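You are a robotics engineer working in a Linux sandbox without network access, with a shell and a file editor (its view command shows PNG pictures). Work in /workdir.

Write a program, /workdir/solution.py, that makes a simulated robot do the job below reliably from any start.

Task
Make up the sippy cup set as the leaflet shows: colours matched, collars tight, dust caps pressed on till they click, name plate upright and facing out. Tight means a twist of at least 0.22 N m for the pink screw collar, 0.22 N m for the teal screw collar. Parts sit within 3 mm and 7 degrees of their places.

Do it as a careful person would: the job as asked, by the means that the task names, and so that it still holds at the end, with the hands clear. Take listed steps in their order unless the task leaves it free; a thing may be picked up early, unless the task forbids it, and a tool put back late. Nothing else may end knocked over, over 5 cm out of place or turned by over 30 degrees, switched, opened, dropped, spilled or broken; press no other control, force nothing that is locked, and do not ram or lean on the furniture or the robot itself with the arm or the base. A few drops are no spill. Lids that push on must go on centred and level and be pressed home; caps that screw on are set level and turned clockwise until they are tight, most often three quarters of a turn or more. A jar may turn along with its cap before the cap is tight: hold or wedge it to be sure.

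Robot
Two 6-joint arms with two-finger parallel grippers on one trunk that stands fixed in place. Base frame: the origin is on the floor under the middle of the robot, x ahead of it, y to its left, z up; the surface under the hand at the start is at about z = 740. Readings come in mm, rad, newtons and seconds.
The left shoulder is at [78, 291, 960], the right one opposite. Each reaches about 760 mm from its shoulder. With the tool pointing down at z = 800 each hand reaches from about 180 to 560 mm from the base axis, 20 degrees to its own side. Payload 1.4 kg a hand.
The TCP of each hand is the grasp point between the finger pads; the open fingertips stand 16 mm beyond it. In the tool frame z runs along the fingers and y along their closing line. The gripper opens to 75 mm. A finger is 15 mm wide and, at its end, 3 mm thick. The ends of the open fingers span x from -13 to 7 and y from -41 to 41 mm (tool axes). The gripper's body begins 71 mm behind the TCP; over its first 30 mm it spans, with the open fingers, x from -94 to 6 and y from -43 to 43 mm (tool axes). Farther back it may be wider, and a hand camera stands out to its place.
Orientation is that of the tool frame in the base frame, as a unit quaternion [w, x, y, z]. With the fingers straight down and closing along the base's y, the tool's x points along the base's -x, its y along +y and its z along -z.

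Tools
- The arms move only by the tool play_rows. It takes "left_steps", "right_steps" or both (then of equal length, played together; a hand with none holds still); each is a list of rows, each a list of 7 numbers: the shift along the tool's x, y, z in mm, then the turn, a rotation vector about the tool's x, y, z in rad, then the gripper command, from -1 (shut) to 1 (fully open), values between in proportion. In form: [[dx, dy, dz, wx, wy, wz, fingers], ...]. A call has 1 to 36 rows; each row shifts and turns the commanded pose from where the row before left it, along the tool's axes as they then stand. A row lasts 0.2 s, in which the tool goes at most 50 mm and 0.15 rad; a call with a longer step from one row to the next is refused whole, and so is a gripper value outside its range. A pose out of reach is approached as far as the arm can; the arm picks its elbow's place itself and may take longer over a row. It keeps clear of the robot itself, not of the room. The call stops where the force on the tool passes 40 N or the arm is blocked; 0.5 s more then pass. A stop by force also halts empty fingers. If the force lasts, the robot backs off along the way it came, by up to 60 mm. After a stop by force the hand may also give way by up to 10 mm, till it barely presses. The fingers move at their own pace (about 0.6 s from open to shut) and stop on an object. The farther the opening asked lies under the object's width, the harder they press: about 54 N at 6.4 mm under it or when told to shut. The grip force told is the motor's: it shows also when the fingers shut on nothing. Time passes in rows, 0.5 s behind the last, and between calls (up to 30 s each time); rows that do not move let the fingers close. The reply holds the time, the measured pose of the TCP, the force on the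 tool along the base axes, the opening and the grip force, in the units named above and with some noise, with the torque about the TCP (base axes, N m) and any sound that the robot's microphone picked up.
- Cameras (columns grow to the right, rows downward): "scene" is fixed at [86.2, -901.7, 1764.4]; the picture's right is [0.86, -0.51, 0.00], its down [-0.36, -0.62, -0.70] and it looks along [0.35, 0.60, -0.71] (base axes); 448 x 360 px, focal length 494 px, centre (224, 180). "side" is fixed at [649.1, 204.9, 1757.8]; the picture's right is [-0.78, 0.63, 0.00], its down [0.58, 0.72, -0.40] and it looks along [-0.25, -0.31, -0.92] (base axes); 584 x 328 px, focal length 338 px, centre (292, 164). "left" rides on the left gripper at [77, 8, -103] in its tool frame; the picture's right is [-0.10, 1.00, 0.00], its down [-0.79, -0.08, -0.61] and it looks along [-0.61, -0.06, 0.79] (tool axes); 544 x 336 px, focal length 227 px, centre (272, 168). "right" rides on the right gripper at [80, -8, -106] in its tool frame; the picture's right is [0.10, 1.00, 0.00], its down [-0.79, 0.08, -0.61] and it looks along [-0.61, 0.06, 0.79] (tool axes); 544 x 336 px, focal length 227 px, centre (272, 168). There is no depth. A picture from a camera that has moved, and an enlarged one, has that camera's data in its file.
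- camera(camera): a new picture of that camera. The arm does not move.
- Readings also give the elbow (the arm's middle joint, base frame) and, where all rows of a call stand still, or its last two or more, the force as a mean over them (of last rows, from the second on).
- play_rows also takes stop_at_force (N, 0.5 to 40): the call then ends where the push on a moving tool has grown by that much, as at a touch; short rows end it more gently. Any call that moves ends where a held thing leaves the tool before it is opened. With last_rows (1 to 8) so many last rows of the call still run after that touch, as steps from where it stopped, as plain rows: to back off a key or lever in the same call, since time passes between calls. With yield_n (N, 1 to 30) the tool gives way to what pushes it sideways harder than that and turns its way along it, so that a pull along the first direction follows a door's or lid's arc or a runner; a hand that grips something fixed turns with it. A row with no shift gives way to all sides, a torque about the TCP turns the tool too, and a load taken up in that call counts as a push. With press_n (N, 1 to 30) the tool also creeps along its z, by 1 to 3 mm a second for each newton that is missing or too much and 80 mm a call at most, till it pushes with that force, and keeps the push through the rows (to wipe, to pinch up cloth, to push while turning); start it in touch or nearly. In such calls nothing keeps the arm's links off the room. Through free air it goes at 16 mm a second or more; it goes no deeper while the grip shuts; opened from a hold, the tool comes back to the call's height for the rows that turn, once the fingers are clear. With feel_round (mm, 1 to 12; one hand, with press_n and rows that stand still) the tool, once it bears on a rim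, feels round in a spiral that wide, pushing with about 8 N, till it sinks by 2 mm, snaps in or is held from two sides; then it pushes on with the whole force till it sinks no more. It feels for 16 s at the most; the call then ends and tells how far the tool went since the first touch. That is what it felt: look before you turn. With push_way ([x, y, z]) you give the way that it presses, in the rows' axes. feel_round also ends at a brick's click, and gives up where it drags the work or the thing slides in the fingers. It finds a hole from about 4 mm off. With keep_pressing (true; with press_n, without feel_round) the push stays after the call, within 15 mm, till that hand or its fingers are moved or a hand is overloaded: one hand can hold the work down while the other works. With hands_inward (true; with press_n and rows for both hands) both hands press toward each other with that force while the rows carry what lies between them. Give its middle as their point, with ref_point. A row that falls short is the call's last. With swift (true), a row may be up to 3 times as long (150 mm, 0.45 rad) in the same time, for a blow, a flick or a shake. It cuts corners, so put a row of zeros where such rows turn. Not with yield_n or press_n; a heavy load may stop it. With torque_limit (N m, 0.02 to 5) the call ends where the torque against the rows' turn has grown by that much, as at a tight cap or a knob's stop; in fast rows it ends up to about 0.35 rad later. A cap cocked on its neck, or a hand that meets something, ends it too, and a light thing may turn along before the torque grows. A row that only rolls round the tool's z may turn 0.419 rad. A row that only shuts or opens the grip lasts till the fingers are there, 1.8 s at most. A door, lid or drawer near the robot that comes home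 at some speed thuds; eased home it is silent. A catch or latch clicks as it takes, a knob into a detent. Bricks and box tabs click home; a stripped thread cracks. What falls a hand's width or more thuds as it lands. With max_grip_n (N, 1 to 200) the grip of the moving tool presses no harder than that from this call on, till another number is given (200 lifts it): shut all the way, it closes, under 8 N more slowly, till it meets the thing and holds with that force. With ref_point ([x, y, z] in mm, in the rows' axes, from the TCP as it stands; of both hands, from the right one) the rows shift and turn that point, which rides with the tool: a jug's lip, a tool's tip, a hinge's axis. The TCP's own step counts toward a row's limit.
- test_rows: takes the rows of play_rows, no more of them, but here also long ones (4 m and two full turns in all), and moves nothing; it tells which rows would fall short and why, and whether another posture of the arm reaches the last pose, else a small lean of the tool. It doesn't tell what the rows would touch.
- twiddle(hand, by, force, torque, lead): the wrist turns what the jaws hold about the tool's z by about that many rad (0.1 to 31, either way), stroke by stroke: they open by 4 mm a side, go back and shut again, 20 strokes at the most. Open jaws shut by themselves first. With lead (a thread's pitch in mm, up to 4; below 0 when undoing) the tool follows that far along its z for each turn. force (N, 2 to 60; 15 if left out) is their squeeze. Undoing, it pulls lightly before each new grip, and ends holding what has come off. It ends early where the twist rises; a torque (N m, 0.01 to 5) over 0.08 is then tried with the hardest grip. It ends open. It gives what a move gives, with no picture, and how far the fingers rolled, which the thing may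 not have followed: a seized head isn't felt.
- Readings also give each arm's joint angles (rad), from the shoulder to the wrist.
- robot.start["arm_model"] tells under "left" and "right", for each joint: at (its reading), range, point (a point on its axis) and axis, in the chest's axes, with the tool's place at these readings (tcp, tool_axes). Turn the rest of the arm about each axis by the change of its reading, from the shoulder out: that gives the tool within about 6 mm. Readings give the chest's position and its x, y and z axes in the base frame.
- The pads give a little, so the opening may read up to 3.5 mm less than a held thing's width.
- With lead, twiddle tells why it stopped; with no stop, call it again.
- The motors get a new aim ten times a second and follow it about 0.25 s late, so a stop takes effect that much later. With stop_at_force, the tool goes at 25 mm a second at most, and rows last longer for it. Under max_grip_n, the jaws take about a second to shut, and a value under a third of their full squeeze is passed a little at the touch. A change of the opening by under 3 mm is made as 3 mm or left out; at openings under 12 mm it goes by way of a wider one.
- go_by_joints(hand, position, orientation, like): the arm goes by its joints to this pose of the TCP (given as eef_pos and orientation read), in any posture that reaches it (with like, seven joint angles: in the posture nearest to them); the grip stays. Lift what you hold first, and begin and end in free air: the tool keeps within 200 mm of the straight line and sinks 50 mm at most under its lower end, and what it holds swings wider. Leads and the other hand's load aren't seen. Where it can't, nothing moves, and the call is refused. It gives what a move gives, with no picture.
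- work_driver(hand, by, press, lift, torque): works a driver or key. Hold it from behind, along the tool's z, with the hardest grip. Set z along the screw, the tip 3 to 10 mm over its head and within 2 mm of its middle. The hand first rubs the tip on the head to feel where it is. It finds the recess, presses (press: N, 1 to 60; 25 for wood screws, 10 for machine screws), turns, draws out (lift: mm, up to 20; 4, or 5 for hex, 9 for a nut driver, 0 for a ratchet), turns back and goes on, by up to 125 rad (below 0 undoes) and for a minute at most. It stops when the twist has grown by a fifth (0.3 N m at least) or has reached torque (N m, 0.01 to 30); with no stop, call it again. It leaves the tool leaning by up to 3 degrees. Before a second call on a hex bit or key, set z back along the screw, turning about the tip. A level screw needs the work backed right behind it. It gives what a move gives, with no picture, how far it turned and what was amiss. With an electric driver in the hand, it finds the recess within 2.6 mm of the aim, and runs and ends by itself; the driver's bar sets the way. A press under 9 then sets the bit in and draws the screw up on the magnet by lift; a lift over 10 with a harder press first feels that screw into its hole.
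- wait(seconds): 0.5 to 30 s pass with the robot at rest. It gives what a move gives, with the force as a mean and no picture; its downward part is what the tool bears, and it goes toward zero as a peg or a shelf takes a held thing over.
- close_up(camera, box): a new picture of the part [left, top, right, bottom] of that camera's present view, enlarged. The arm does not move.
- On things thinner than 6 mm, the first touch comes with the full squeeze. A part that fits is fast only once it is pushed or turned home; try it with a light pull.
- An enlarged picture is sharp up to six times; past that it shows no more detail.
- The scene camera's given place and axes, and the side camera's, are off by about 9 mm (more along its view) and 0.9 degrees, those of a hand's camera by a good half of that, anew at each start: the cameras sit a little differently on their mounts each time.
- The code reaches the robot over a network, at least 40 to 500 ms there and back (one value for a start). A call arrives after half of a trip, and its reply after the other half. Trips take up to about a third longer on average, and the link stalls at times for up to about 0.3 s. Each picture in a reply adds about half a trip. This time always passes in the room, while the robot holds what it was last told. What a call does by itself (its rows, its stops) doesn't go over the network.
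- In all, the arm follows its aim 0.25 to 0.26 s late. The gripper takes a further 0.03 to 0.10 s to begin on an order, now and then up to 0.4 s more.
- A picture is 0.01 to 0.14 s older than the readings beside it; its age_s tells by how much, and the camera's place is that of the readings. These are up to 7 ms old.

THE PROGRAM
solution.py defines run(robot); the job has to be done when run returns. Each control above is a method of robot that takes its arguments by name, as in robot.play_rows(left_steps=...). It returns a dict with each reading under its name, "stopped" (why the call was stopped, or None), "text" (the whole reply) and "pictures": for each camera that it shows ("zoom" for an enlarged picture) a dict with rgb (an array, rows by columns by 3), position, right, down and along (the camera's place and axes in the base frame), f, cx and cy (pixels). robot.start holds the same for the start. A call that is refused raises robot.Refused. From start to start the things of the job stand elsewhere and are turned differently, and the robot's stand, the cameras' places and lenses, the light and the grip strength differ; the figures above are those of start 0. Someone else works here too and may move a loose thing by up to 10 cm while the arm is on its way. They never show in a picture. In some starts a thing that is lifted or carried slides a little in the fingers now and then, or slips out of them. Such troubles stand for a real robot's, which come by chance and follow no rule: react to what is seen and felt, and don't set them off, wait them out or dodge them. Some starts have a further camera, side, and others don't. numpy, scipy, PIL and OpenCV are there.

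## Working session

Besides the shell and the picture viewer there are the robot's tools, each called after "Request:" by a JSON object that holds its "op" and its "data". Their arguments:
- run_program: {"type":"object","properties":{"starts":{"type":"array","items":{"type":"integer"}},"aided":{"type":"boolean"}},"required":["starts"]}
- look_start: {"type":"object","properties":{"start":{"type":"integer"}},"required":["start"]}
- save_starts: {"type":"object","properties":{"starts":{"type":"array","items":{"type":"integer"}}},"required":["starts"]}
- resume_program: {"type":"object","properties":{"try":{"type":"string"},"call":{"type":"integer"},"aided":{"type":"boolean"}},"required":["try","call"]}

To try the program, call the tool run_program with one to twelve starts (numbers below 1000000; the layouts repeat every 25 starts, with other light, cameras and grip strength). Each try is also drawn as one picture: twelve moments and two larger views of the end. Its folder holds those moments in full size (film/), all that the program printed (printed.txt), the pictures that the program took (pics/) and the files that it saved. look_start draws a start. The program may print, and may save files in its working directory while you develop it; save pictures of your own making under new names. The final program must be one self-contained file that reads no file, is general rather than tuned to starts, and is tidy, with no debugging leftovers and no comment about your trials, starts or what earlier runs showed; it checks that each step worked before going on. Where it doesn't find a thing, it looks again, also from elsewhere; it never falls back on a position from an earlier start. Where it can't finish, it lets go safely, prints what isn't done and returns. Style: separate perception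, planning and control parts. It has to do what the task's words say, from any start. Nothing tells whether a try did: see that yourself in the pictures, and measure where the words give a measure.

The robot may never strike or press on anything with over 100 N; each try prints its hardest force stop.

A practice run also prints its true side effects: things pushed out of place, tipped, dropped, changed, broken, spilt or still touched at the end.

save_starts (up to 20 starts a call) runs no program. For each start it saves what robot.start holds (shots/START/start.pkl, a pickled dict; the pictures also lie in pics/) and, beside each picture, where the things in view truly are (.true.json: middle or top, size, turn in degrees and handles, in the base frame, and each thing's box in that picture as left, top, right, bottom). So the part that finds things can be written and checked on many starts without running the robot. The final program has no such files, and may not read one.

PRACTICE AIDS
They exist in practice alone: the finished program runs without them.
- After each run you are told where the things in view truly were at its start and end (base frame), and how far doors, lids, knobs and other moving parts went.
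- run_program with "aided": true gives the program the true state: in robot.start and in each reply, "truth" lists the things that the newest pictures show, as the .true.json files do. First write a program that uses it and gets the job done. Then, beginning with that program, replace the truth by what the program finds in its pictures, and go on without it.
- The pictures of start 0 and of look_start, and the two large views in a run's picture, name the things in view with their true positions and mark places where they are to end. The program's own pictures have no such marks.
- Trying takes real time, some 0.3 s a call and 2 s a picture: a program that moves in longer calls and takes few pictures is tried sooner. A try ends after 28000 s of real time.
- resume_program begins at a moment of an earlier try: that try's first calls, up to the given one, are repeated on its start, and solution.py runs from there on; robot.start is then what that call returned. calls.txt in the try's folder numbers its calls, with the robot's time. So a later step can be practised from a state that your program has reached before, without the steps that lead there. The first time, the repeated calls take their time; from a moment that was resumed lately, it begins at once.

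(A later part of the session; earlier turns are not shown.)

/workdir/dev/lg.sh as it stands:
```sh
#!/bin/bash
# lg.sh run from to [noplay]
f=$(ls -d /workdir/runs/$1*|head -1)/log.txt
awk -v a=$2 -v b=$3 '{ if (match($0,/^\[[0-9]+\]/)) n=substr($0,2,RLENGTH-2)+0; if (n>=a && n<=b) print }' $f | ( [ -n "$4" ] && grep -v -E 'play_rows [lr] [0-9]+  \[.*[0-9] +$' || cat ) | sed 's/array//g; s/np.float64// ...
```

```bash
cd /workdir && W=260 dev/lg.sh 025_start131 1318 1346 | sed 's/right hand out of reach approached as far as the arm can://'| cut -c1-200; W=260 dev/lg.sh 025_start130 318 342 | sed 's/right hand out of reach approached as far as the arm can://'| cut -c1-200
```

```text
[1318] l 2 [553.9 -136.9 905.4] F [-7.4 5.9 -0.8] M [-0.02 -0.06 -0.01] gap 47.1 16.2 
[1319] l 2 [553.8 -136.7 904.1] F [6.1 -4.4 0.9] M [0.02 -0.02 0.01] gap 47.1 15.9 
[1320] l 2 [553.6 -136.6 904.1] F [3.4 -0.9 2 ] M [0.02 -0.03 0.01] gap 47.1 16.1 
[1321] l 2 [553.6 -136.5 903.8] F [-0.1 0.5 0.3] M [0.03 -0.05 0.02] gap 47.1 15.8 
[1322] l 2 [552.7 -136.8 903.6] F [-1.4 0.8 0.2] M [0.0 -0.09 0.01] gap 47.1 16.5 
[1324] look l dtool [0.6 0.4 0 ] | pink collar 0.73 [1.2 -1.5 -0.4 -0 -0.3 0 ] [531 -158.3 861 ] | stand 0.55 [-0.1 -0.2 0.1] | held 0.56 [-0 -0 0.1 0 0.1 -0 ]
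[1324] > lower 1.3 7 'miss' [-0.6 -0.2 -7.6 -0  0  -0.1]
[1325] l 3 [551.8 -137 901.9] F [-0.3 1 1.4] M [0.08 0.01 0.0] gap 47.1 16.3 
[1326] l 3 [552 -136.9 899 ] F [0.2 0.2 1.3] M [0.04 -0.03 -0.01] gap 47.1 15.9 
[1327] l 3 [551.9 -137.3 896.1] F [1.2 0.2 0.9] M [0.04 0.01 -0.02] gap 47.1 16.0 
[1329] look l dtool [0 -0.4 0.2] | pink collar 0.57 [1 -1.8 -0.4 0 -0.3 0 ] [530.8 -158.4 860.9] | stand 0.56 [-0.1 0.2 -0 ] | held 0.55 [-0.1 -0.3 0.3 0.1 0 -0.1]
[1329] sits pink cap True [0.1 -0.6 0.3 0 0.1 -0 ]
[1329] > withdraw left
[1330] l 2 [551.8 -137.4 895.5] F [-2.5 2.9 0.3] M [0.04 0.05 0.0] gap 68.1 0.1 
[1331] l 6 [523.3 -96.4 923.7] F [6.4 -4.9 -0.3] M [0.05 0.08 0.03] gap 68.1 0.0 
[1332] l 2 [525.8 -96.6 929.3] F [-0.6 -0.6 -3.4] M [-0.02 -0.01 0.06] gap 68.1 0.1 
[1334] look l dtool [-2 -1.6 -0.7] | pink cap 0.68 [-0 1.5 1.1 0 0.1 -0.4] [530.8 -156.9 878.1] | stand 0.54 [0.2 0.9 -0.1]
[1334] sits pink cap True [0.4 -1.1 0.7 0.1 -0.2 -0.2]
[1334] > travel 'left' [230. 430. 1000.]
[1335] l 27 [239.1 428.1 1001.9] F [3.8 1.7 1.6] M [-0.06 -0.05 -0.02] gap 68.1 0.0 
[1335] > press_on 'pink cap' None 28 0 0
[1335] > approach 'right' 'pink cap' None 28 0 0 [530.3 -155.8 877.4] 0
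[1335] > travel 'right' [514.9 -181.9 985.8]
[1336] r 17 [426.6 -397.9 1025.5] F [-5.7 2.5 -3 ] M [-0.03 0.0 -0.05] gap 0.0 8.6  row 8 row 8: joint 4 at its end 1 is at the shoulder; short by 9.0 mm and 0.035 rad
[1337] r 20 [485.4 -389.4 999.2] F [1.9 -1.1 2 ] M [-0.03 0.04 -0.04] gap 0.0 8.3  row 6 row 6: joint 4 at its end 1 is at the shoulder; short by 14.0 mm and 0.052 rad
[1338] r 18 [501.3 -392.3 988.7] F [-5.4 2.4 -2 ] M [0.02 0.08 0.01] gap 0.0 8.3  row 2 row 2: joint 4 at its end 1 is at the shoulder; short by 8.0 mm and 0.017 rad
[1339] r 18 [511.6 -404.3 977.7] F [-6.8 3.1 -2.5] M [-0.03 0.1 -0.07] gap 0.0 8.7  row 2 row 2: joint 4 at its end 1 is at the shoulder; short by 7.0 mm and 0.017 rad
[1340] r 18 [520.2 -437.9 954.4] F [3.4 -1 2.6] M [0.0 0.08 -0.08] gap 0.0 8.1  row 4 row 4: joint 4 at its end 1 is at the shoulder; short by 14.0 mm and 0.035 rad
[1341] r 21 [512.5 -492.2 926.9] F [-6.5 4.7 -1.5] M [-0.05 0.01 -0.03] gap 0.0 8.0  row 5 row 5: joint 4 at its end 1 is at the shoulder; short by 7.0 mm and 0.017 rad
[1342] r 25 [483.8 -549.6 902.7] F [0.4 0.8 -1 ] M [-0.05 0.02 -0.02] gap 0.0 8.3  row 6 row 6: joint 4 at its end 1 is at the shoulder; short by 14.0 mm and 0.017 rad
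[1343] r 29 [424 -616.7 890.8] F [-1.7 1.3 0.8] M [-0.08 0.03 0.01] gap 0.0 8.0  row 7 row 7: joint 4 at its end 1 is at the shoulder; short by 8.0 mm and 0.017 rad
[1343] ! travel the right arm falls short
[1343] ! approach the right arm falls short
[1343] ! press_on the right arm falls short
[1343] MISHAP the right arm falls short
[1343] > withdraw -
[1343] > withdraw -
[1343] FAILED cap_on pink clock 1683.4
[1343] STEP cap_on pink
[1343] > survey 
[1343] > travel 'right' [230. -430. 1000.]
[1344] r 17 [424.7 -617.6 889.8] F [1.3 -1.7 1.2] M [0.0 0.01 0.05] gap 0.0 8.8  row 1 row 1: joint 4 at its end 1 is at the shoulder; short by 7.0 mm and 0.035 rad
[1345] r 21 [429.2 -618 887.5] F [0 -0.9 1.7] M [0.08 0.01 0.03] gap 0.0 8.0  row 1 row 1: joint 4 at its end 1 is at the shoulder; short by 8.0 mm and 0.035 rad
[1346] r 22 [486.2 -519.4 922.8] F [4 -2.2 1.5] M [0.06 0.0 0.04] gap 0.0 8.2  row 10 row 10: joint 4 at its end 1 is at the shoulder; short by 14.0 mm and 0.07 rad
[318] > travel 'right' [305. -430. 980.]
[319] r 9 [338.8 -424.6 978.8] F [-3.2 1.6 -0.9] M [0.0 -0.04 -0.04] gap 75.1 0.1 
[320] r 4 [310.2 -428.2 979 ] F [4.7 -0.8 1.1] M [0.02 0.05 -0.06] gap 75.1 0.1 
[321] > travel 'right' [305. -70. 980.]
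[322] r 17 [265.5 -73.7 982.6] F [-3.7 -3.5 -2.3] M [0.04 0.03 0.03] gap 75.1 0.0 
[323] r 5 [317.3 -63.8 980.4] F [-4.5 -3.4 -3.3] M [0.01 -0.03 -0.02] gap 75.1 0.1 
[324] > travel 'right' [440. -250. 975.]
[325] r 11 [473.7 -228 970.5] F [5.8 1.6 0.8] M [-0.01 0.06 -0.06] gap 75.1 0.1 
[326] r 4 [451 -251.7 971.5] F [4.2 1.5 1.7] M [-0.07 0.04 -0.05] gap 75.1 0.1 
[327] > travel 'right' [430. -70. 975.]
[328] r 9 [417.4 -70.5 975.9] F [-5.1 -3.7 -2.2] M [0.07 -0.04 -0.02] gap 75.1 0.1 
[329] > travel 'right' [440. -420. 975.]
[330] r 16 [492.9 -409.6 967.3] F [-4.9 1.4 -3 ] M [-0.02 0.04 -0.1] gap 75.1 0.1 
[331] r 5 [448.5 -422 968.7] F [5.3 -1.9 1.3] M [-0.02 0.06 -0.06] gap 75.1 0.1 
[332] > approach 'right' 'teal ring' 50 35 -12 0 [406.1 195  751.6] 68
[332] > travel 'right' [332.9 159.7 820.3]
[333] r 33 [261.1 142.7 880.2] F [0.1 2.1 2.1] M [-0.06 0.05 0.03] gap 75.1 0.1  row 30 row 30: the arm would meet the robot's body; short by 12.0 mm and 0.0 rad
[334] r 9 [262.7 143.1 878.8] F [-0.9 -6.7 -0.2] M [0.01 0.17 0.08] gap 75.1 0.0  row 1 row 1: the arm would meet the robot's body; short by 10.0 mm and 0.0 rad
[335] r 9 [263.2 143.8 879.1] F [-1.1 -5.5 0.6] M [0.02 0.09 0.02] gap 75.1 0.0  row 1 row 1: the arm would meet the robot's body; short by 12.0 mm and 0.0 rad
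[336] r 8 [263.2 143.8 879.1] F [-0.5 -4.7 0.9] M [0.02 0.03 0.01] gap 75.1 0.0  row 1 row 1: the arm would meet the robot's body; short by 14.0 mm and 0.0 rad
[337] r 8 [263.2 143.9 879.1] F [-1.1 -5 0.8] M [0.06 0.03 -0.02] gap 75.1 0.0  row 1 row 1: the arm would meet the robot's body; short by 14.0 mm and 0.0 rad
[338] r 8 [263.2 143.9 879.1] F [-2.1 -4.5 0.2] M [0.02 0.08 0.03] gap 75.1 0.0  row 1 row 1: the arm would meet the robot's body; short by 14.0 mm and 0.0 rad
[339] r 8 [263.2 143.9 879.1] F [-0.9 -3.1 0.9] M [0.01 0.09 0.01] gap 75.1 0.0  row 1 row 1: the arm would meet the robot's body; short by 14.0 mm and 0.0 rad
[340] r 8 [263.2 144 879.1] F [-0.3 -3.1 1.2] M [0.0 0.07 0.01] gap 75.1 0.0  row 1 row 1: the arm would meet the robot's body; short by 14.0 mm and 0.0 rad
[340] ! travel the right arm falls short
[340] ! approach the right arm falls short
[340] MISHAP the right arm falls short
[340] > withdraw -
[340] > withdraw -
[340] > survey 
[340] > travel 'right' [230. -430. 1000.]
[341] r 36 [440.1 -339.3 962.8] F [7.8 -0.1 2 ] M [0.0 0.05 0.09] gap 75.1 0.0 
[342] r 14 [336.6 -421.9 1003.3] F [4.7 -2.7 2.2] M [-0.06 -0.04 0.05] gap 75.1 0.1 
```

```bash
cd /workdir; ls; wc -l src/*.py
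```

```text
dev
pics
runs
shots
solution.py
src
start0
tmp
    13 src/00_head.py
   105 src/10_geometry.py
    79 src/15_linkage.py
   170 src/20_shapes.py
    60 src/30_models.py
    62 src/32_gripper.py
   382 src/40_vision.py
   148 src/44_calibration.py
   181 src/46_finding.py
    78 src/47_tracking.py
   145 src/48_scene.py
    96 src/49_eye.py
    77 src/50_grasps.py
   218 src/52_planner.py
    75 src/70_arm.py
   220 src/72_hand.py
    79 src/74_skills.py
   233 src/80_job.py
     7 src/90_run.py
  2428 total
```

```bash
cd /workdir; cat src/00_head.py src/10_geometry.py src/15_linkage.py src/52_planner.py
```

```text
"""Makes up the sippy cup set as its leaflet shows."""

import collections
import contextlib
import copy
import functools
import itertools
import re

import cv2
import numpy as np
from scipy import linalg, ndimage
from scipy.spatial.transform import Rotation
# ======================================================================
# Geometry. Lengths are mm, angles rad, poses 4x4 matrices.
# ======================================================================

UP = np.array([0.0, 0.0, 1.0])
DEG = np.pi / 180


def unit(v):
    v = np.asarray(v, float)
    return v / (np.linalg.norm(v, axis=-1, keepdims=True) + 1e-12)


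def length(v):
    return float(np.linalg.norm(v))


def wrap(angle, period=2 * np.pi):
    return (angle + period / 2) % period - period / 2


def rot(vector):
    return cv2.Rodrigues(np.array(vector, float))[0]


def rotvec(R):
    return Rotation.from_matrix(R).as_rotvec()


def rot_between(a, b):
    """The smallest rotation that takes direction a to direction b."""
    a, b = unit(a), unit(b)
    axis = np.cross(a, b)
    if length(axis) < 1e-6 and a @ b < 0:
        axis = np.cross(a, [0.6, 0.8, 0.01]) * 1e-9
    return rot(axis / (length(axis) + 1e-30) * np.arctan2(length(axis), a @ b))


def angle_between(a, b):
    return float(np.arccos(np.clip(unit(a) @ unit(b), -1, 1)))


def frame(p=(0, 0, 0), R=None):
    T = np.eye(4)
    T[:3, 3] = p
    if R is not None:
        T[:3, :3] = R
    return T


def level_frame(x, y, z, yaw=0.0):
    return frame((x, y, z), rot(UP * yaw))


def inv(T):
    return frame(-T[:3, :3].T @ T[:3, 3], T[:3, :3].T)


def apply(T, points):
    return np.asarray(points, float) @ T[:3, :3].T + T[:3, 3]


def shifted(T, shift):
    return frame(T[:3, 3] + shift, T[:3, :3])


def turned(T, vector, about=None):
    """T turned by a rotation vector of the outer frame, about a point (its own origin by default)."""
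    about = T[:3, 3] if about is None else np.asarray(about, float)
    R = rot(vector)
    return frame(about + R @ (T[:3, 3] - about), R @ T[:3, :3])


def nudged(T, step):
    """T shifted by step[:3] and turned by step[3:], both in the outer frame."""
    return shifted(turned(T, step[3:]), step[:3])


def difference(A, B):
    """The step that nudges B into A."""
    return np.r_[A[:3, 3] - B[:3, 3], rotvec(A[:3, :3] @ B[:3, :3].T)]


def heading(T):
    return float(np.arctan2(T[1, 0], T[0, 0]))


def lean(T):
    return angle_between(T[:3, 2], UP)


def between(A, B, share):
    return nudged(A, share * difference(B, A))


def lever(arm):
    """What a small step of a body is at a point that lies arm away from its origin."""
    A = np.eye(6)
    A[:3, 3:] = np.cross(np.eye(3), arm).T
    return A


def pointing(position, yaw, tilt):
    """A tool pose with the fingers down, tilted outward and then yawed."""
    return frame(position, rot(UP * yaw) @ rot([0, -tilt, 0]) @ np.diag([-1.0, 1.0, -1.0]))
# ======================================================================
# Kinematics of one arm: a yaw, three pitches, a sideways tilt and a roll.
# ======================================================================

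JOINTS = [0, 1, 3, 4, 5, 6]


def signed_angle(a, b, axis):
    return np.arctan2(np.sum(np.cross(a, b) * axis, -1), np.sum(a * b, -1))


class Linkage:
    """Forward and inverse kinematics, for many poses at once."""

    def __init__(self, model, chest):
        self.rest = np.array(model["at"])[JOINTS]
        self.low, self.high = np.array(model["range"])[JOINTS].T
        self.points = apply(chest, model["point"])[JOINTS]
        self.axes = unit(np.array(model["axis"])[JOINTS] @ chest[:3, :3].T)
        self.tool = chest @ frame(model["tcp"], Rotation.from_matrix(np.transpose(model["tool_axes"])).as_matrix())
        self.base = self.points[0]
        wrist = self.points[5] + self.axes[5] * ((self.points[4] - self.points[5]) @ self.axes[5])
        self.wrist = apply(inv(self.tool), wrist)
        out = np.cross(self.axes[1], UP)
        self.bearing = np.arctan2(out[1], out[0])
        flat = [self.in_plane(p - self.base, out) for p in (*self.points[1:4], wrist)]
        self.shoulder, (self.upper, self.fore, self.hand) = flat[0], np.diff(flat)
        self.low[2] = self.rest[2] - np.angle(self.fore / self.upper)
        z = self.tool[:3, 2]
        self.sense = np.sign(np.sum(self.axes * [UP, *self.axes[1:4], np.cross(self.axes[1], z), z], 1))
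        self.wrist_rest = np.zeros(3)
        self.wrist_rest = self.wrist_angles(self.tool[None], out[None])[0]

    @staticmethod
    def in_plane(v, out):
        """A vector in the arm's upright plane as a complex number, so that pitching multiplies it."""
        return v[..., 2] + 1j * np.sum(v * out, -1)

    def wrist_angles(self, T, out):
        across, z = np.cross(UP, out), T[:, :3, 2]
        hinge = unit(np.cross(across, z))
        angles = np.c_[np.angle(self.in_plane(hinge, out)), signed_angle(across, z, hinge),
                       signed_angle(hinge, T[:, :3, 1], z)]
        return wrap(angles - self.wrist_rest)

    def inverse(self, T):
        """Joint angles for poses (n, 4, 4); a pose out of reach gets an elbow beyond its limit."""
        wrist = T[:, :3, :3] @ self.wrist + T[:, :3, 3] - self.base
        out = unit(wrist * [1, 1, 0])
        pitch, tilt, roll = self.wrist_angles(T, out).T
        span = self.in_plane(wrist, out) - self.hand * np.exp(1j * pitch) - self.shoulder
        a, b = abs(self.upper), abs(self.fore)
        cosine = (abs(span) ** 2 - a * a - b * b) / (2 * a * b)
        bend = np.arccos(np.clip(cosine, -1, 1))
        elbow = bend - np.angle(self.fore / self.upper)
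        shoulder = np.angle(span / (a + b * np.exp(1j * bend)) / self.upper)
        yaw = np.arctan2(out[:, 1], out[:, 0]) - self.bearing
        q = wrap(self.rest + self.sense * np.c_[yaw, shoulder, elbow, pitch - shoulder - elbow, tilt, roll])
        q[:, 2] -= np.maximum(cosine - 1, 0)
        return q

    def room(self, q):
        """How far joint angles stay inside their limits (rad); a nearly straight elbow counts as one."""
        gaps = np.minimum(q - self.low - [0, 0, 0.42, 0, 0.3, 0], self.high - q - [0, 0, 0, 0, 0.3, 0])
        return gaps.min(-1)

    def links(self, q):
        """How each of the six links has moved from its rest, for joint angles (n, 6)."""
        moved, links = np.eye(4), []
        for angle, axis, point in zip((q - self.rest).T, self.axes, self.points):
            T = np.tile(np.eye(4), (len(q), 1, 1))
            T[:, :3, :3] = Rotation.from_rotvec(angle[:, None] * axis).as_matrix()
            T[:, :3, 3] = point - T[:, :3, :3] @ point
            moved = moved @ T
            links.append(moved)
        return links

    def forward(self, q):
        return self.links(q)[-1] @ self.tool
# ======================================================================
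# Planning: where a hand can go, and how a part gets to its place.
# ======================================================================

def backed(tool, distance):
    return tool @ frame((0, 0, -distance))


def carried(poses, points):
    """Points of a frame at each of many poses."""
    return points @ poses[:, :3, :3].transpose(0, 2, 1) + poses[:, None, :3, 3]


class Planner:
    """Plans for one arm among the things of the scene. A cost is infinite for what cannot be done."""

    def __init__(self, linkage, scene):
        self.linkage, self.scene = linkage, scene
        self.corners, self.failures = np.vstack([BODY.skin(200), CAMERA.skin(200)]), []

    def strain(self, tools, slack=0.0):
        """The cost of reaching each of these poses; it is higher near those at which something has failed."""
        q = self.linkage.inverse(tools)
        room = self.linkage.room(q)
        cost = 2 * ramp(room, 0.4, 0.05) ** 2 + 0.15 * q[:, 5] ** 2 + 0.5 * q[:, 4] ** 2
        for failure in self.failures:
            apart = np.linalg.norm(carried(tools, self.corners) - apply(failure, self.corners), axis=-1).max(1)
            cost += 5 * ramp(apart, 130, 30)
        trunk = TRUNK.distance(carried(tools, self.corners)).min(1)
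        return np.where((room > 0.05 - 0.15 * slack) & (trunk > 18 - 10 * slack), cost, np.inf)

    def tightness(self, tools, gap, things, slack=0.0):
        """The cost of having the gripper at each of these poses among things."""
        P = carried(tools, gripper_skin(gap))
        low = clearance(P, [t for t in things if t.kind == "board"], enough=15).min(1)
        near = clearance(P, [t for t in things if t.kind != "board"], table=False, enough=15).min(1)
        cost = 3 * ramp(near, 14, 2) ** 2 + ramp(low, 4, 1) + 8 * ramp(self.scene.clutter.distance(P).min(1), 12, -40)
        return np.where((low > 1.0 - 2 * slack) & (near > 2.0 - 2.5 * slack), cost, np.inf)

    def murk(self, tools, thing):
        """The cost of other things standing between the hand's camera and a thing."""
        P = thing.middle + (carried(tools, CAMERA_AT[None]) - thing.middle) * np.linspace(0.2, 1, 12)[:, None]
        others = [t for t in self.scene.others(thing) if length((t.middle - thing.middle)[:2]) > 20]
        gaps = np.minimum(clearance(P, others, table=False), self.scene.clutter.distance(P) + 10)
        return 3 * ramp(gaps.min(1), 12, -12)

    def costs(self, thing, grasps, lift, slack=0.0):
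        """The cost of each grasp of a thing as it lies, with the approach and a lift."""
        tools, stand_off = thing.pose @ np.array([g.tool for g in grasps]), HANDLING[thing.kind].stand_off
        stops = tools, frame(UP * lift) @ tools, backed(tools, stand_off)
        costs = np.array([g.cost for g in grasps]) + np.max([self.strain(T, slack) for T in stops], axis=0)
        others, openings = self.scene.others(thing), np.array([g.opening for g in grasps])
        for opening, (share, weight) in itertools.product(set(openings), ((0, 1.0), (0.4, 0.3), (1, 0.3))):
            rows = np.flatnonzero(np.isfinite(costs) & (openings == opening))
            if len(rows):
                at = backed(tools[rows], share * stand_off)
                costs[rows] += weight * (self.tightness(at, opening, others, slack) + self.murk(at, thing))
                own = clearance(carried(at, gripper_skin(opening)), [thing], table=False, enough=5).min(1)
                costs[rows[own < 2.5 - 5 * slack]] = np.inf
        return costs

    def best(self, thing, grasps, lift=0.0, slack=0.0):
        costs = self.costs(thing, grasps, lift, slack)
        return costs.min(), grasps[costs.argmin()]

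    def options(self, thing):
        """For each family, the best grasp of a thing as it lies: {family: (cost, grasp)}."""
        grasps, best = GRASPS[thing.kind], {}
        costs = self.costs(thing, grasps, HANDLING[thing.kind].lift)
        for i in np.argsort(costs)[:np.isfinite(costs).sum()]:
            best.setdefault(grasps[i].family, (costs[i], grasps[i]))
        return best

    def turn(self, thing, angle):
        """How best to turn a thing about its own axis by up to an angle: the cost, the grasp and how far it gets."""
        grasps = np.array([g for g in GRASPS[thing.kind] if g.square])
        worst, choices = np.zeros(len(grasps)), [(np.inf, (None, 0.0))]
        for share in np.linspace(0, 1, int(abs(angle) / (10 * DEG)) + 2):
            rows = np.isfinite(worst)
            if rows.any():
                costs = self.costs(thing.at(thing.pose @ level_frame(0, 0, 0, share * angle)), grasps[rows], 0.0)
                worst[rows] = np.maximum(worst[rows], costs)
                choices += [(worst.min() + 12 * (1 - share), (grasps[worst.argmin()], share * angle))] * int(share > 0)
        return min(choices, key=lambda choice: choice[0])

    def viewpoint(self, thing, axis=None):
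        """A tool pose from which the hand's camera sees a thing well, if need be along an axis; with its cost."""
        ways = list(itertools.product(range(-120, 121, 15), range(-15, 46, 15), (70, 100, 130)))
        tools = np.array([pointing(thing.middle, yaw * DEG, tilt * DEG) @ frame((-25, 0, -distance))
                          for yaw, tilt, distance in ways])
        costs = self.strain(tools) + self.murk(tools, thing) + np.array(ways)[:, 2] / 60
        costs += 3 * self.tightness(frame(-10 * UP) @ tools, OPENING, self.scene.others())
        if axis is not None:
            costs += 5 * (1 - np.abs(unit(carried(tools, CAMERA_AT[None])[:, 0] - thing.middle) @ axis))
        return costs.min(), tools[costs.argmin()]

    def gaps(self, postures, body):
        """The least clearance of the hand's body and of the forearm in each posture."""
        hand, things = carried(self.linkage.forward(postures), body), self.scene.others()
        forearm = carried(self.linkage.links(postures)[2], np.linspace(*self.linkage.points[2:4], 4))
        gaps = np.minimum(clearance(hand, things).min(1), clearance(forearm, things, enough=100).min(1) - 55)
        return np.min([gaps, self.scene.clutter.distance(hand).min(1), TRUNK.distance(hand).min(1)], axis=0)

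    def line(self, a, b):
        """Postures from a to b, some 12 mm apart."""
        ends = self.linkage.forward(np.array([a, b]))
        n = int(max(np.abs(b - a).max() / 0.05, length(difference(*ends)[:3]) / 12)) + 2
        return np.linspace(a, b, n)

    def path(self, start, goal, body, margin):
        """Tool poses from start to goal that have this margin of air around them, away from their ends; or None."""
        ends = self.linkage.inverse(np.array([start, goal]))
        tight = self.gaps(ends, body)

        def free(a, b):
            postures = self.line(a, b)
            places = self.linkage.forward(postures)[:, None, :3, 3]
            away = np.linalg.norm(places - [start[:3, 3], goal[:3, 3]], axis=-1)
            return np.all(self.gaps(postures, body) > np.minimum((tight - 1.5 + away * margin / 150).min(1), margin))

        def ways_out(tool, q):
            inward = unit((self.linkage.base - tool[:3, 3]) * [1, 1, 0])
            shifts = [UP * up + inward * back + np.cross(UP, inward) * side
                      for up in (10, 40, 80, 130, 190) for back in (-25, 0, 40, 90, 150) for side in (0, -60, 60)]
            shifts += [-distance * tool[:3, 2] for distance in (30, 80)]
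            postures = self.linkage.inverse(np.array([shifted(tool, s) for s in sorted(shifts, key=length)]))
            return [q, *postures[self.linkage.room(postures) > -0.1]]

        outs, ins = ways_out(start, ends[0]), ways_out(goal, ends[1])
        leads_out = functools.cache(lambda i: i == 0 or free(ends[0], outs[i]))
        leads_in = functools.cache(lambda j: j == 0 or free(ins[j], ends[1]))
        for i, j in sorted(itertools.product(range(len(outs)), range(len(ins))), key=lambda p: p[0] ** 2 + p[1] ** 2):
            if leads_out(i) and leads_in(j) and free(outs[i], ins[j]):
                corners = [ends[0], *[outs[i]] * (i > 0), *[ins[j]] * (j > 0), ends[1]]
                lines = [self.line(a, b)[:0:-2][::-1] for a, b in zip(corners, corners[1:])]
                return self.linkage.forward(np.vstack(lines))
        return None


# At what tilt the kinds that may have fallen over can be laid down again.
LYING = {"cup": 90 * DEG, "ring": 62 * DEG}
MOVE_COST = 4.0
# One hand takes a thing with a grasp and sets it down at a pose, which is its goal or a way station.
Move = collections.namedtuple("Move", "side grasp pose final")


def free_spots(thing, scene, most=7):
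    """Places on the board, in reach of both arms, where a thing can stand with room around it."""
    board, others = scene.things["board"], [t for t in scene.others(thing) if t.kind != "board"]
    P = np.array(list(itertools.product(np.arange(-330, 331, 10.0), np.arange(-70, 71, 10.0), [20.0])))
    P = apply(board.pose, P)
    room = np.min([clearance(P + UP * z, others, False, 100) for z in (0, 30)], axis=0) - thing.shape.radius
    room = np.minimum(room, np.linalg.norm(P - apply(board.pose, HOLDER_AT), axis=1) - 55 - thing.shape.radius)
    merit = np.minimum(room, 35) - np.hypot(P[:, 0] - 400, P[:, 1]) / 8
    merit[room < (-20 if thing.kind in LYING else 6)] = -np.inf
    spots = []
    while len(spots) < most and np.isfinite(merit.max()):
        spots.append(P[merit.argmax()] - 20 * UP)
        merit[np.linalg.norm(P - P[merit.argmax()], axis=1) < 45] = -np.inf
    return spots


def resting(thing, spot, tilt, yaw):
    """The pose of a thing that lies over a spot with this tilt about its own x."""
    R = rot(UP * yaw) @ rot([tilt, 0, 0])
    return frame(np.r_[(spot - R @ thing.shape.middle)[:2], spot[2] - (thing.shape.skin @ R[2]).min()], R)


def way_stations(thing, scene):
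    """Poses in which a thing may be set down on its way."""
    spots, yaws = free_spots(thing, scene), np.radians(np.arange(0, 360, 20))
    if thing.kind == "ring":
        blocks = [t for t in scene.others(thing) if t.kind == "block"]
        poses = [level_frame(*(b.pose[:3, 3] + UP * RING_ON_BLOCK), yaw) for b in blocks for yaw in yaws[:9]]
    elif thing.kind == "plate":
        poses = holder_seats(scene)
    else:
        poses = [frame(spot) for spot in spots]
    if lean(thing.pose) > 40 * DEG and thing.kind in LYING:
        poses += [resting(thing, spot, LYING[thing.kind], yaw) for spot in spots[:3] for yaw in yaws]

    def in_the_way(other, pose):
        under = other.kind == "board" or other is support(pose, scene)
        return not under and other.distance(thing.at(pose).skin).min() < 8

    return [pose for pose in poses if not any(in_the_way(other, pose) for other in scene.others(thing))]


def support(pose, scene):
    """The block under a pose, or else the board."""
    blocks = [t for t in scene.others() if t.kind == "block" and length((t.pose - pose)[:2, 3]) < 5]
    return blocks[0] if blocks else scene.things["board"]


def plan_move(thing, goal, scene, planners):
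    """The first move of the cheapest chain that brings a thing to its goal, or None."""
    poses = [thing.pose, goal, *way_stations(thing, scene)]
    rises = [0.0, HANDLING[thing.kind].drop] + [0.0] * len(poses)
    options = functools.cache(lambda i, side: planners[side].options(thing.at(shifted(poses[i], UP * rises[i]))))

    def moves(i, j):
        return [(cost + options(j, side)[family][0] + MOVE_COST * (j > 1), Move(side, grasp, poses[j], j == 1))
                for side in planners for family, (cost, grasp) in options(i, side).items()
                if family in options(j, side)]

    reached, done = {0: (0.0, None)}, set()
    while waiting := reached.keys() - done:
        i = min(waiting, key=lambda k: reached[k][0])
        cost, first = reached[i]
        if i == 1:
            return first
        done.add(i)
        for j in sorted(set(range(len(poses))) - done):
            if cost + MOVE_COST * (j > 1) < reached.get(1, [np.inf])[0]:
                step, move = min(moves(i, j), key=lambda m: m[0], default=(np.inf, None))
                if cost + step < reached.get(j, [np.inf])[0]:
                    reached[j] = cost + step, first or move
    return None
```

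```bash
cd /workdir; cat src/70_arm.py src/72_hand.py
```

```text
# ======================================================================
# Control: one arm, moved by what its motors read.
# ======================================================================

class Arm:
    """Plays rows, and keeps track of the pose that the arm was last told to take and how far it sags from that."""

    MOST_ROWS = 36
    STIFFNESS = 2.3

    def __init__(self, robot, side):
        self.robot, self.side = robot, side
        chest = frame(robot.start["chest position"], np.transpose(robot.start["chest axes"]))
        self.linkage = Linkage(robot.start["arm_model"][side], chest)
        self.clicks = 0
        self.note(robot.start)
        self.aim, self.jaws = self.reading, 1.0
        self.sag, self.free_sag, self.steps = np.zeros(6), np.zeros(6), 0

    def note(self, reply):
        w, x, y, z = reply[self.side + "_orientation"]
        self.reading = frame(reply[self.side + "_eef_pos"], Rotation.from_quat([x, y, z, w]).as_matrix())
        self.gap = reply[self.side + "_finger_gap"]
        self.force = np.array(reply[self.side + "_contact_force"])
        self.moment = np.array(reply[self.side + "_moment"])
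        self.clicks += bool(re.search("heard:.*(snap|click)", reply["text"]))

    def rows_through(self, poses, pace):
        rows, at = [], self.aim
        for pose in poses:
            step = difference(pose, at)
            n = int(np.ceil(max(length(step[:3]) / pace, length(step[3:]) / 0.13, 1e-6)))
            for i in range(n):
                axes = between(at, pose, i / n)[:3, :3]
                rows.append([*(step[:3] @ axes / n), *(step[3:] @ axes / n)])
            at = pose
        return rows

    def play(self, poses=(), pace=35.0, rest=1, **options):
        """Goes through poses at pace mm a row, then stands for some rows. Tells why it stopped, if it did."""
        rows = self.rows_through(poses, pace) + [[0.0] * 6] * rest
        rows = [[float(v) for v in (*row, self.jaws)] for row in rows]
        for first in range(0, len(rows), self.MOST_ROWS):
            reply = self.robot.play_rows(**{self.side + "_steps": rows[first:first + self.MOST_ROWS]}, **options)
            self.note(reply)
            if reply["stopped"]:
                self.aim = self.reading
                return reply["stopped"]
        self.aim = poses[-1] if len(poses) else self.aim
        return None

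    def go(self, readings, **options):
        """Moves so that the motors read these poses in turn, allowing for how the arm sags and trails."""
        far = length(difference(readings[-1], self.reading)[:3]) > 8
        stopped = self.play([nudged(pose, self.sag) for pose in readings], **options)
        self.steps = 0 if far or stopped else self.steps + 1
        gain = (1.0, 0.7, 0.5, 0.35)[min(self.steps, 3)]
        self.sag = self.sag + gain * (difference(self.aim, self.reading) - self.sag)
        return stopped

    @contextlib.contextmanager
    def touching(self):
        """Keeps what the arm yields while it presses on something from counting as its sag afterwards."""
        self.free_sag = self.sag
        try:
            yield
        finally:
            self.sag, self.steps = self.free_sag, 0

    def bear(self, reading, force, **options):
        """Goes to a pose at whatever height presses down with about this force. The wrist's yield turns with it."""
        turn = rot(UP * difference(reading, self.reading)[5])
        self.sag, self.steps = self.free_sag + ((self.sag - self.free_sag).reshape(2, 3) @ turn.T).ravel(), 0
        sink = np.clip((force - self.force[2]) / self.STIFFNESS, -4, 4)
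        return self.go([shifted(reading, UP * (self.reading[2, 3] - sink - reading[2, 3]))], pace=5.0, **options)
# ======================================================================
# Control: a hand, moved by where it truly is.
# ======================================================================

class Mishap(Exception):
    """A step did not go as planned; the job takes stock and tries again."""


class Hand:
    """An arm with its gripper and its camera.

    A held thing has its pose in the tool frame. A seat is a pose in the frame of an anchor, the thing it is on.
    """

    def __init__(self, robot, side, scene):
        self.side, self.sign, self.scene = side, 1 if side == "left" else -1, scene
        self.arm = Arm(robot, side)
        self.eye = Eye(robot, self.arm, scene)
        self.planner = Planner(self.arm.linkage, scene)
        self.grasp = self.handling = self.held = self.source = None
        self.grip_gap, self.parked = 0.0, False

    @property
    def load(self):
        """The held thing as it lies in the room."""
        return self.held.at(self.eye.tool @ self.held.pose)

    def look(self, target=None, steps=(), spot=None):
        if not self.eye.look(target, self.held, steps, spot):
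            raise Mishap(f"the {target.name} is not where it should be")

    def failure(self, tool, words):
        """A mishap that is blamed on a tool pose, so that the next try is made differently."""
        self.planner.failures.append(tool)
        return Mishap(words)

    def check(self, stopped):
        """Raises a mishap if a move that should have met nothing lost its load or was stopped."""
        if self.held and self.arm.gap < 0.6 * self.grip_gap:
            name, self.held = self.held.name, None
            raise Mishap(f"the {name} slipped out of the fingers")
        if stopped:
            raise self.failure(self.eye.tool, f"the {self.side} arm was stopped")

    # ---- moving

    def follow(self, tools, pace):
        self.check(self.arm.go([self.eye.reading_for(tool) for tool in tools], pace=pace))

    def glide(self, tool, within=1.0):
        """Goes straight to a pose and settles on it."""
        wanted = self.eye.reading_for(tool)
        for _ in range(7):
            miss = difference(wanted, self.arm.reading)
            if length(miss[:3] * [1, 1, 0.7]) < within and length(miss[3:]) < max(within, 0.8) * DEG:
                return
            self.check(self.arm.go([wanted], pace=14.0))
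        if length(difference(wanted, self.arm.reading)[:3]) > within + 5:
            raise self.failure(tool, f"the {self.side} arm falls short")

    def rise(self, height):
        self.glide(shifted(self.eye.tool, UP * height), within=2.5)

    def travel(self, tool, within=2.0):
        """Goes to a pose through free air."""
        body = gripper_skin(round(self.arm.gap))
        body = np.vstack([body, self.held.skin[::3]]) if self.held else body
        for margin, pace in ((25, 40.0), (12, 20.0), (4, 10.0)):
            path = self.planner.path(self.eye.tool, tool, body, margin)
            if path is not None:
                self.eye.fix, self.parked = np.eye(4), False
                self.follow(path, pace)
                return self.glide(tool, within)
        raise self.failure(tool, f"the {self.side} arm has no free way")

    def park(self):
        if not self.parked:
            self.travel(pointing((230, self.sign * 430, 1000), self.sign * 0.5, 0), within=15)
            self.parked = True

    def open(self, gap=OPENING):
        self.held, jaws = None, 2 * gap / OPENING - 1
        if jaws != self.arm.jaws:
            self.arm.jaws = jaws
            self.check(self.arm.play(rest=2))

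    def inspect(self, thing, viewpoint, steps=()):
        self.open()
        self.travel(viewpoint, within=6)
        self.look(thing, steps)

    # ---- taking

    def approach(self, thing, grasp):
        """Brings the fingers to a thing, making sure on the way of where it lies."""
        planned, self.handling = thing.pose @ grasp.tool, HANDLING[thing.kind]
        self.open(grasp.opening)
        self.travel(backed(planned, self.handling.stand_off), within=3)
        for distance in (14, 0):
            self.look(thing, () if thing.name in self.scene.riders or thing.kind == "plate" else PUSHED)
            if self.scene.stale:
                raise Mishap("something has been moved")
            miss = difference(thing.pose @ grasp.tool, planned)
            if length(miss[:3]) > 10 or length(miss[3:]) > 12 * DEG:
                raise Mishap(f"the {thing.name} lies differently")
            self.grasp = grasp
            self.glide(backed(thing.pose @ grasp.tool, distance), within=1.5 if distance else 1.0)

    def grip(self, thing, grasp, force):
        self.approach(thing, grasp)
        self.arm.jaws = -1.0
        self.check(self.arm.play(rest=3, max_grip_n=force))
        self.grip_gap = self.arm.gap
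        if not max(grasp.width - 5, 1) < self.grip_gap < grasp.width + 5:
            raise self.failure(self.eye.tool, f"the fingers missed the {thing.name}")

    def withdraw(self):
        """Opens the fingers and backs them away from what they were at."""
        grasp, self.grasp = self.grasp, None
        if grasp:
            self.open(grasp.opening)
            self.glide(backed(self.eye.tool, self.handling.stand_off), within=3)

    def take(self, thing, grasp):
        """Grips a thing and lifts it."""
        self.grip(thing, grasp, HANDLING[thing.kind].squeeze)
        held = inv(self.eye.tool) @ thing.pose
        held = shifted(held, [0, -apply(held @ grasp.tool, PAD_MIDDLE)[1], 0])
        swing = 0.7 if thing.kind == "plate" else 4
        self.held, self.source = thing.at(held, spread((1.5, 0.7, 1.5), (2.5, swing, 1.5))), thing.pose
        self.scene.remove(thing)
        self.rise(self.handling.lift)
        self.look()

    # ---- setting down

    def best_hold(self, pose, spin=True):
        """The cost of setting the held thing down at a pose, and which of its like ways round is best for that."""
        kind = self.held.kind
        yaws = np.arange(0, 360, 360 if not spin or kind == "plate" else 5 if kind in ROUND else 180) * DEG
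        holds = [self.grasp.as_held(self.held.pose @ level_frame(0, 0, 0, yaw)) for yaw in yaws]
        thing = self.held.at(shifted(pose, UP * self.handling.drop))
        cost, hold = self.planner.best(thing, holds, self.handling.lift - self.handling.drop, slack=1.0)
        return cost, inv(hold.tool)

    def over(self, anchor, seat, height):
        """The tool pose that has the held thing at a height over a seat."""
        return shifted(anchor.pose @ seat, UP * height) @ inv(self.held.pose)

    def look_at_seat(self, anchor, seat):
        steps = () if anchor.name in self.scene.riders else PUSHED
        self.look(None if anchor.kind == "board" else anchor, steps, (anchor.pose @ seat)[:3, 3])

    def line_up(self, anchor, seat, height, within):
        """Brings the held thing to a height over its seat, by sight."""
        for _ in range(4):
            self.look_at_seat(anchor, seat)
            miss = difference(shifted(anchor.pose @ seat, UP * height), self.load.pose)
            askew = length(miss[3:5] if self.held.kind in ROUND else miss[3:])
            if length(miss[:2]) < within and abs(miss[2]) < 2 and askew < 1.5 * DEG:
                return
            if askew > 10 * DEG and np.isinf(self.best_hold(anchor.pose @ seat, spin=False)[0]):
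                raise Mishap(f"the {self.held.name} has swung round in the fingers")
            self.glide(self.over(anchor, seat, height), within=0.8 * within)

    def lower(self, anchor, seat, height, firmness=15.0):
        """Lowers the held thing over its seat in short steps, and wiggles it if it lags, until it is borne up."""
        wanted, sag = self.eye.reading_for(self.over(anchor, seat, height)), self.arm.sag
        fall, free = self.arm.reading[2, 3] - wanted[2, 3], self.arm.force[2]
        offsets = [UP * above for above in np.linspace(fall, 0, int(abs(fall) / 3.2) + 2)[1:]]
        for i, offset in enumerate(offsets + list(1.5 * compass(8)[::3])):
            if offset[:2].any() and self.arm.reading[2, 3] < wanted[2, 3] + 1.2:
                return
            self.check(self.arm.go([shifted(wanted, offset)], pace=2.5))
            free = free if i else max(free, self.arm.force[2])
            if self.arm.force[2] > free + firmness:
                break
        self.arm.sag = sag

    def drop_in(self, anchor, seat, firmness):
        self.line_up(anchor, seat, self.handling.entry, 2.0 if anchor.kind == "board" else 0.8)
        self.lower(anchor, seat, self.handling.drop, firmness)

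    def slot_in(self, anchor, seat, firmness):
        """Feels one lower corner of the plate into its slot, slides it to the slot's end and lowers the other one."""
        end = np.sign(apply(inv(self.held.pose), CAMERA_AT)[0])

        def cocked(degrees, inside, aside=0.0):
            swung = turned(np.eye(4), [0, end * degrees * DEG, 0], [end * PLATE_SIZE[0] / 2, 0, 0])
            return seat @ shifted(swung, [-end * inside, aside, 0])

        self.line_up(anchor, cocked(7, 4), self.handling.entry, 0.8)
        zigzag = [(cocked(7, 4, (-1) ** i * (1 + i / 4)), height) for i, height in enumerate(np.arange(15, 8, -0.6))]
        for stops in (zigzag + [(cocked(7, 4), 8)], [(cocked(7, -5), 8)], [(cocked(1, -5), 8)]):
            with self.arm.touching():
                self.follow([self.over(anchor, *stop) for stop in stops], 2.5)
        self.lower(anchor, cocked(0, -2), self.handling.drop, firmness)

    def set_down(self, anchor, seat):
        """Carries the held thing to a seat and lets go of it there. Gives the thing as it then lies."""
        cost, self.held.pose = self.best_hold(anchor.pose @ seat)
        if np.isinf(cost):
            raise Mishap(f"the {self.held.name} cannot be set down as it is held")
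        self.travel(self.over(anchor, seat, self.handling.lift))
        self.line_up(anchor, seat, self.handling.lift, 1.5)
        self.lower(anchor, seat, self.handling.entry)
        for firmness in (7, 10, 13):
            (self.slot_in if self.held.kind == "plate" else self.drop_in)(anchor, seat, firmness)
            self.look_at_seat(anchor, seat)
            if sits(self.load, shifted(anchor.pose @ seat, UP * self.handling.drop)):
                thing = self.scene.put(self.held.at(anchor.pose @ seat, spread(1.5, 3)))
                self.withdraw()
                return thing
            self.rise(max(self.handling.entry - (self.load.pose - anchor.pose @ seat)[2, 3], 4))
        raise self.failure(self.eye.tool, f"the {self.held.name} will not go home")

    def abandon(self):
        """Lowers the held thing until it meets something, and lets go."""
        self.arm.play([shifted(self.arm.aim, UP * (TABLE_Z - self.load.skin[:, 2].min()))], 5.0, stop_at_force=8)
        self.withdraw()
```

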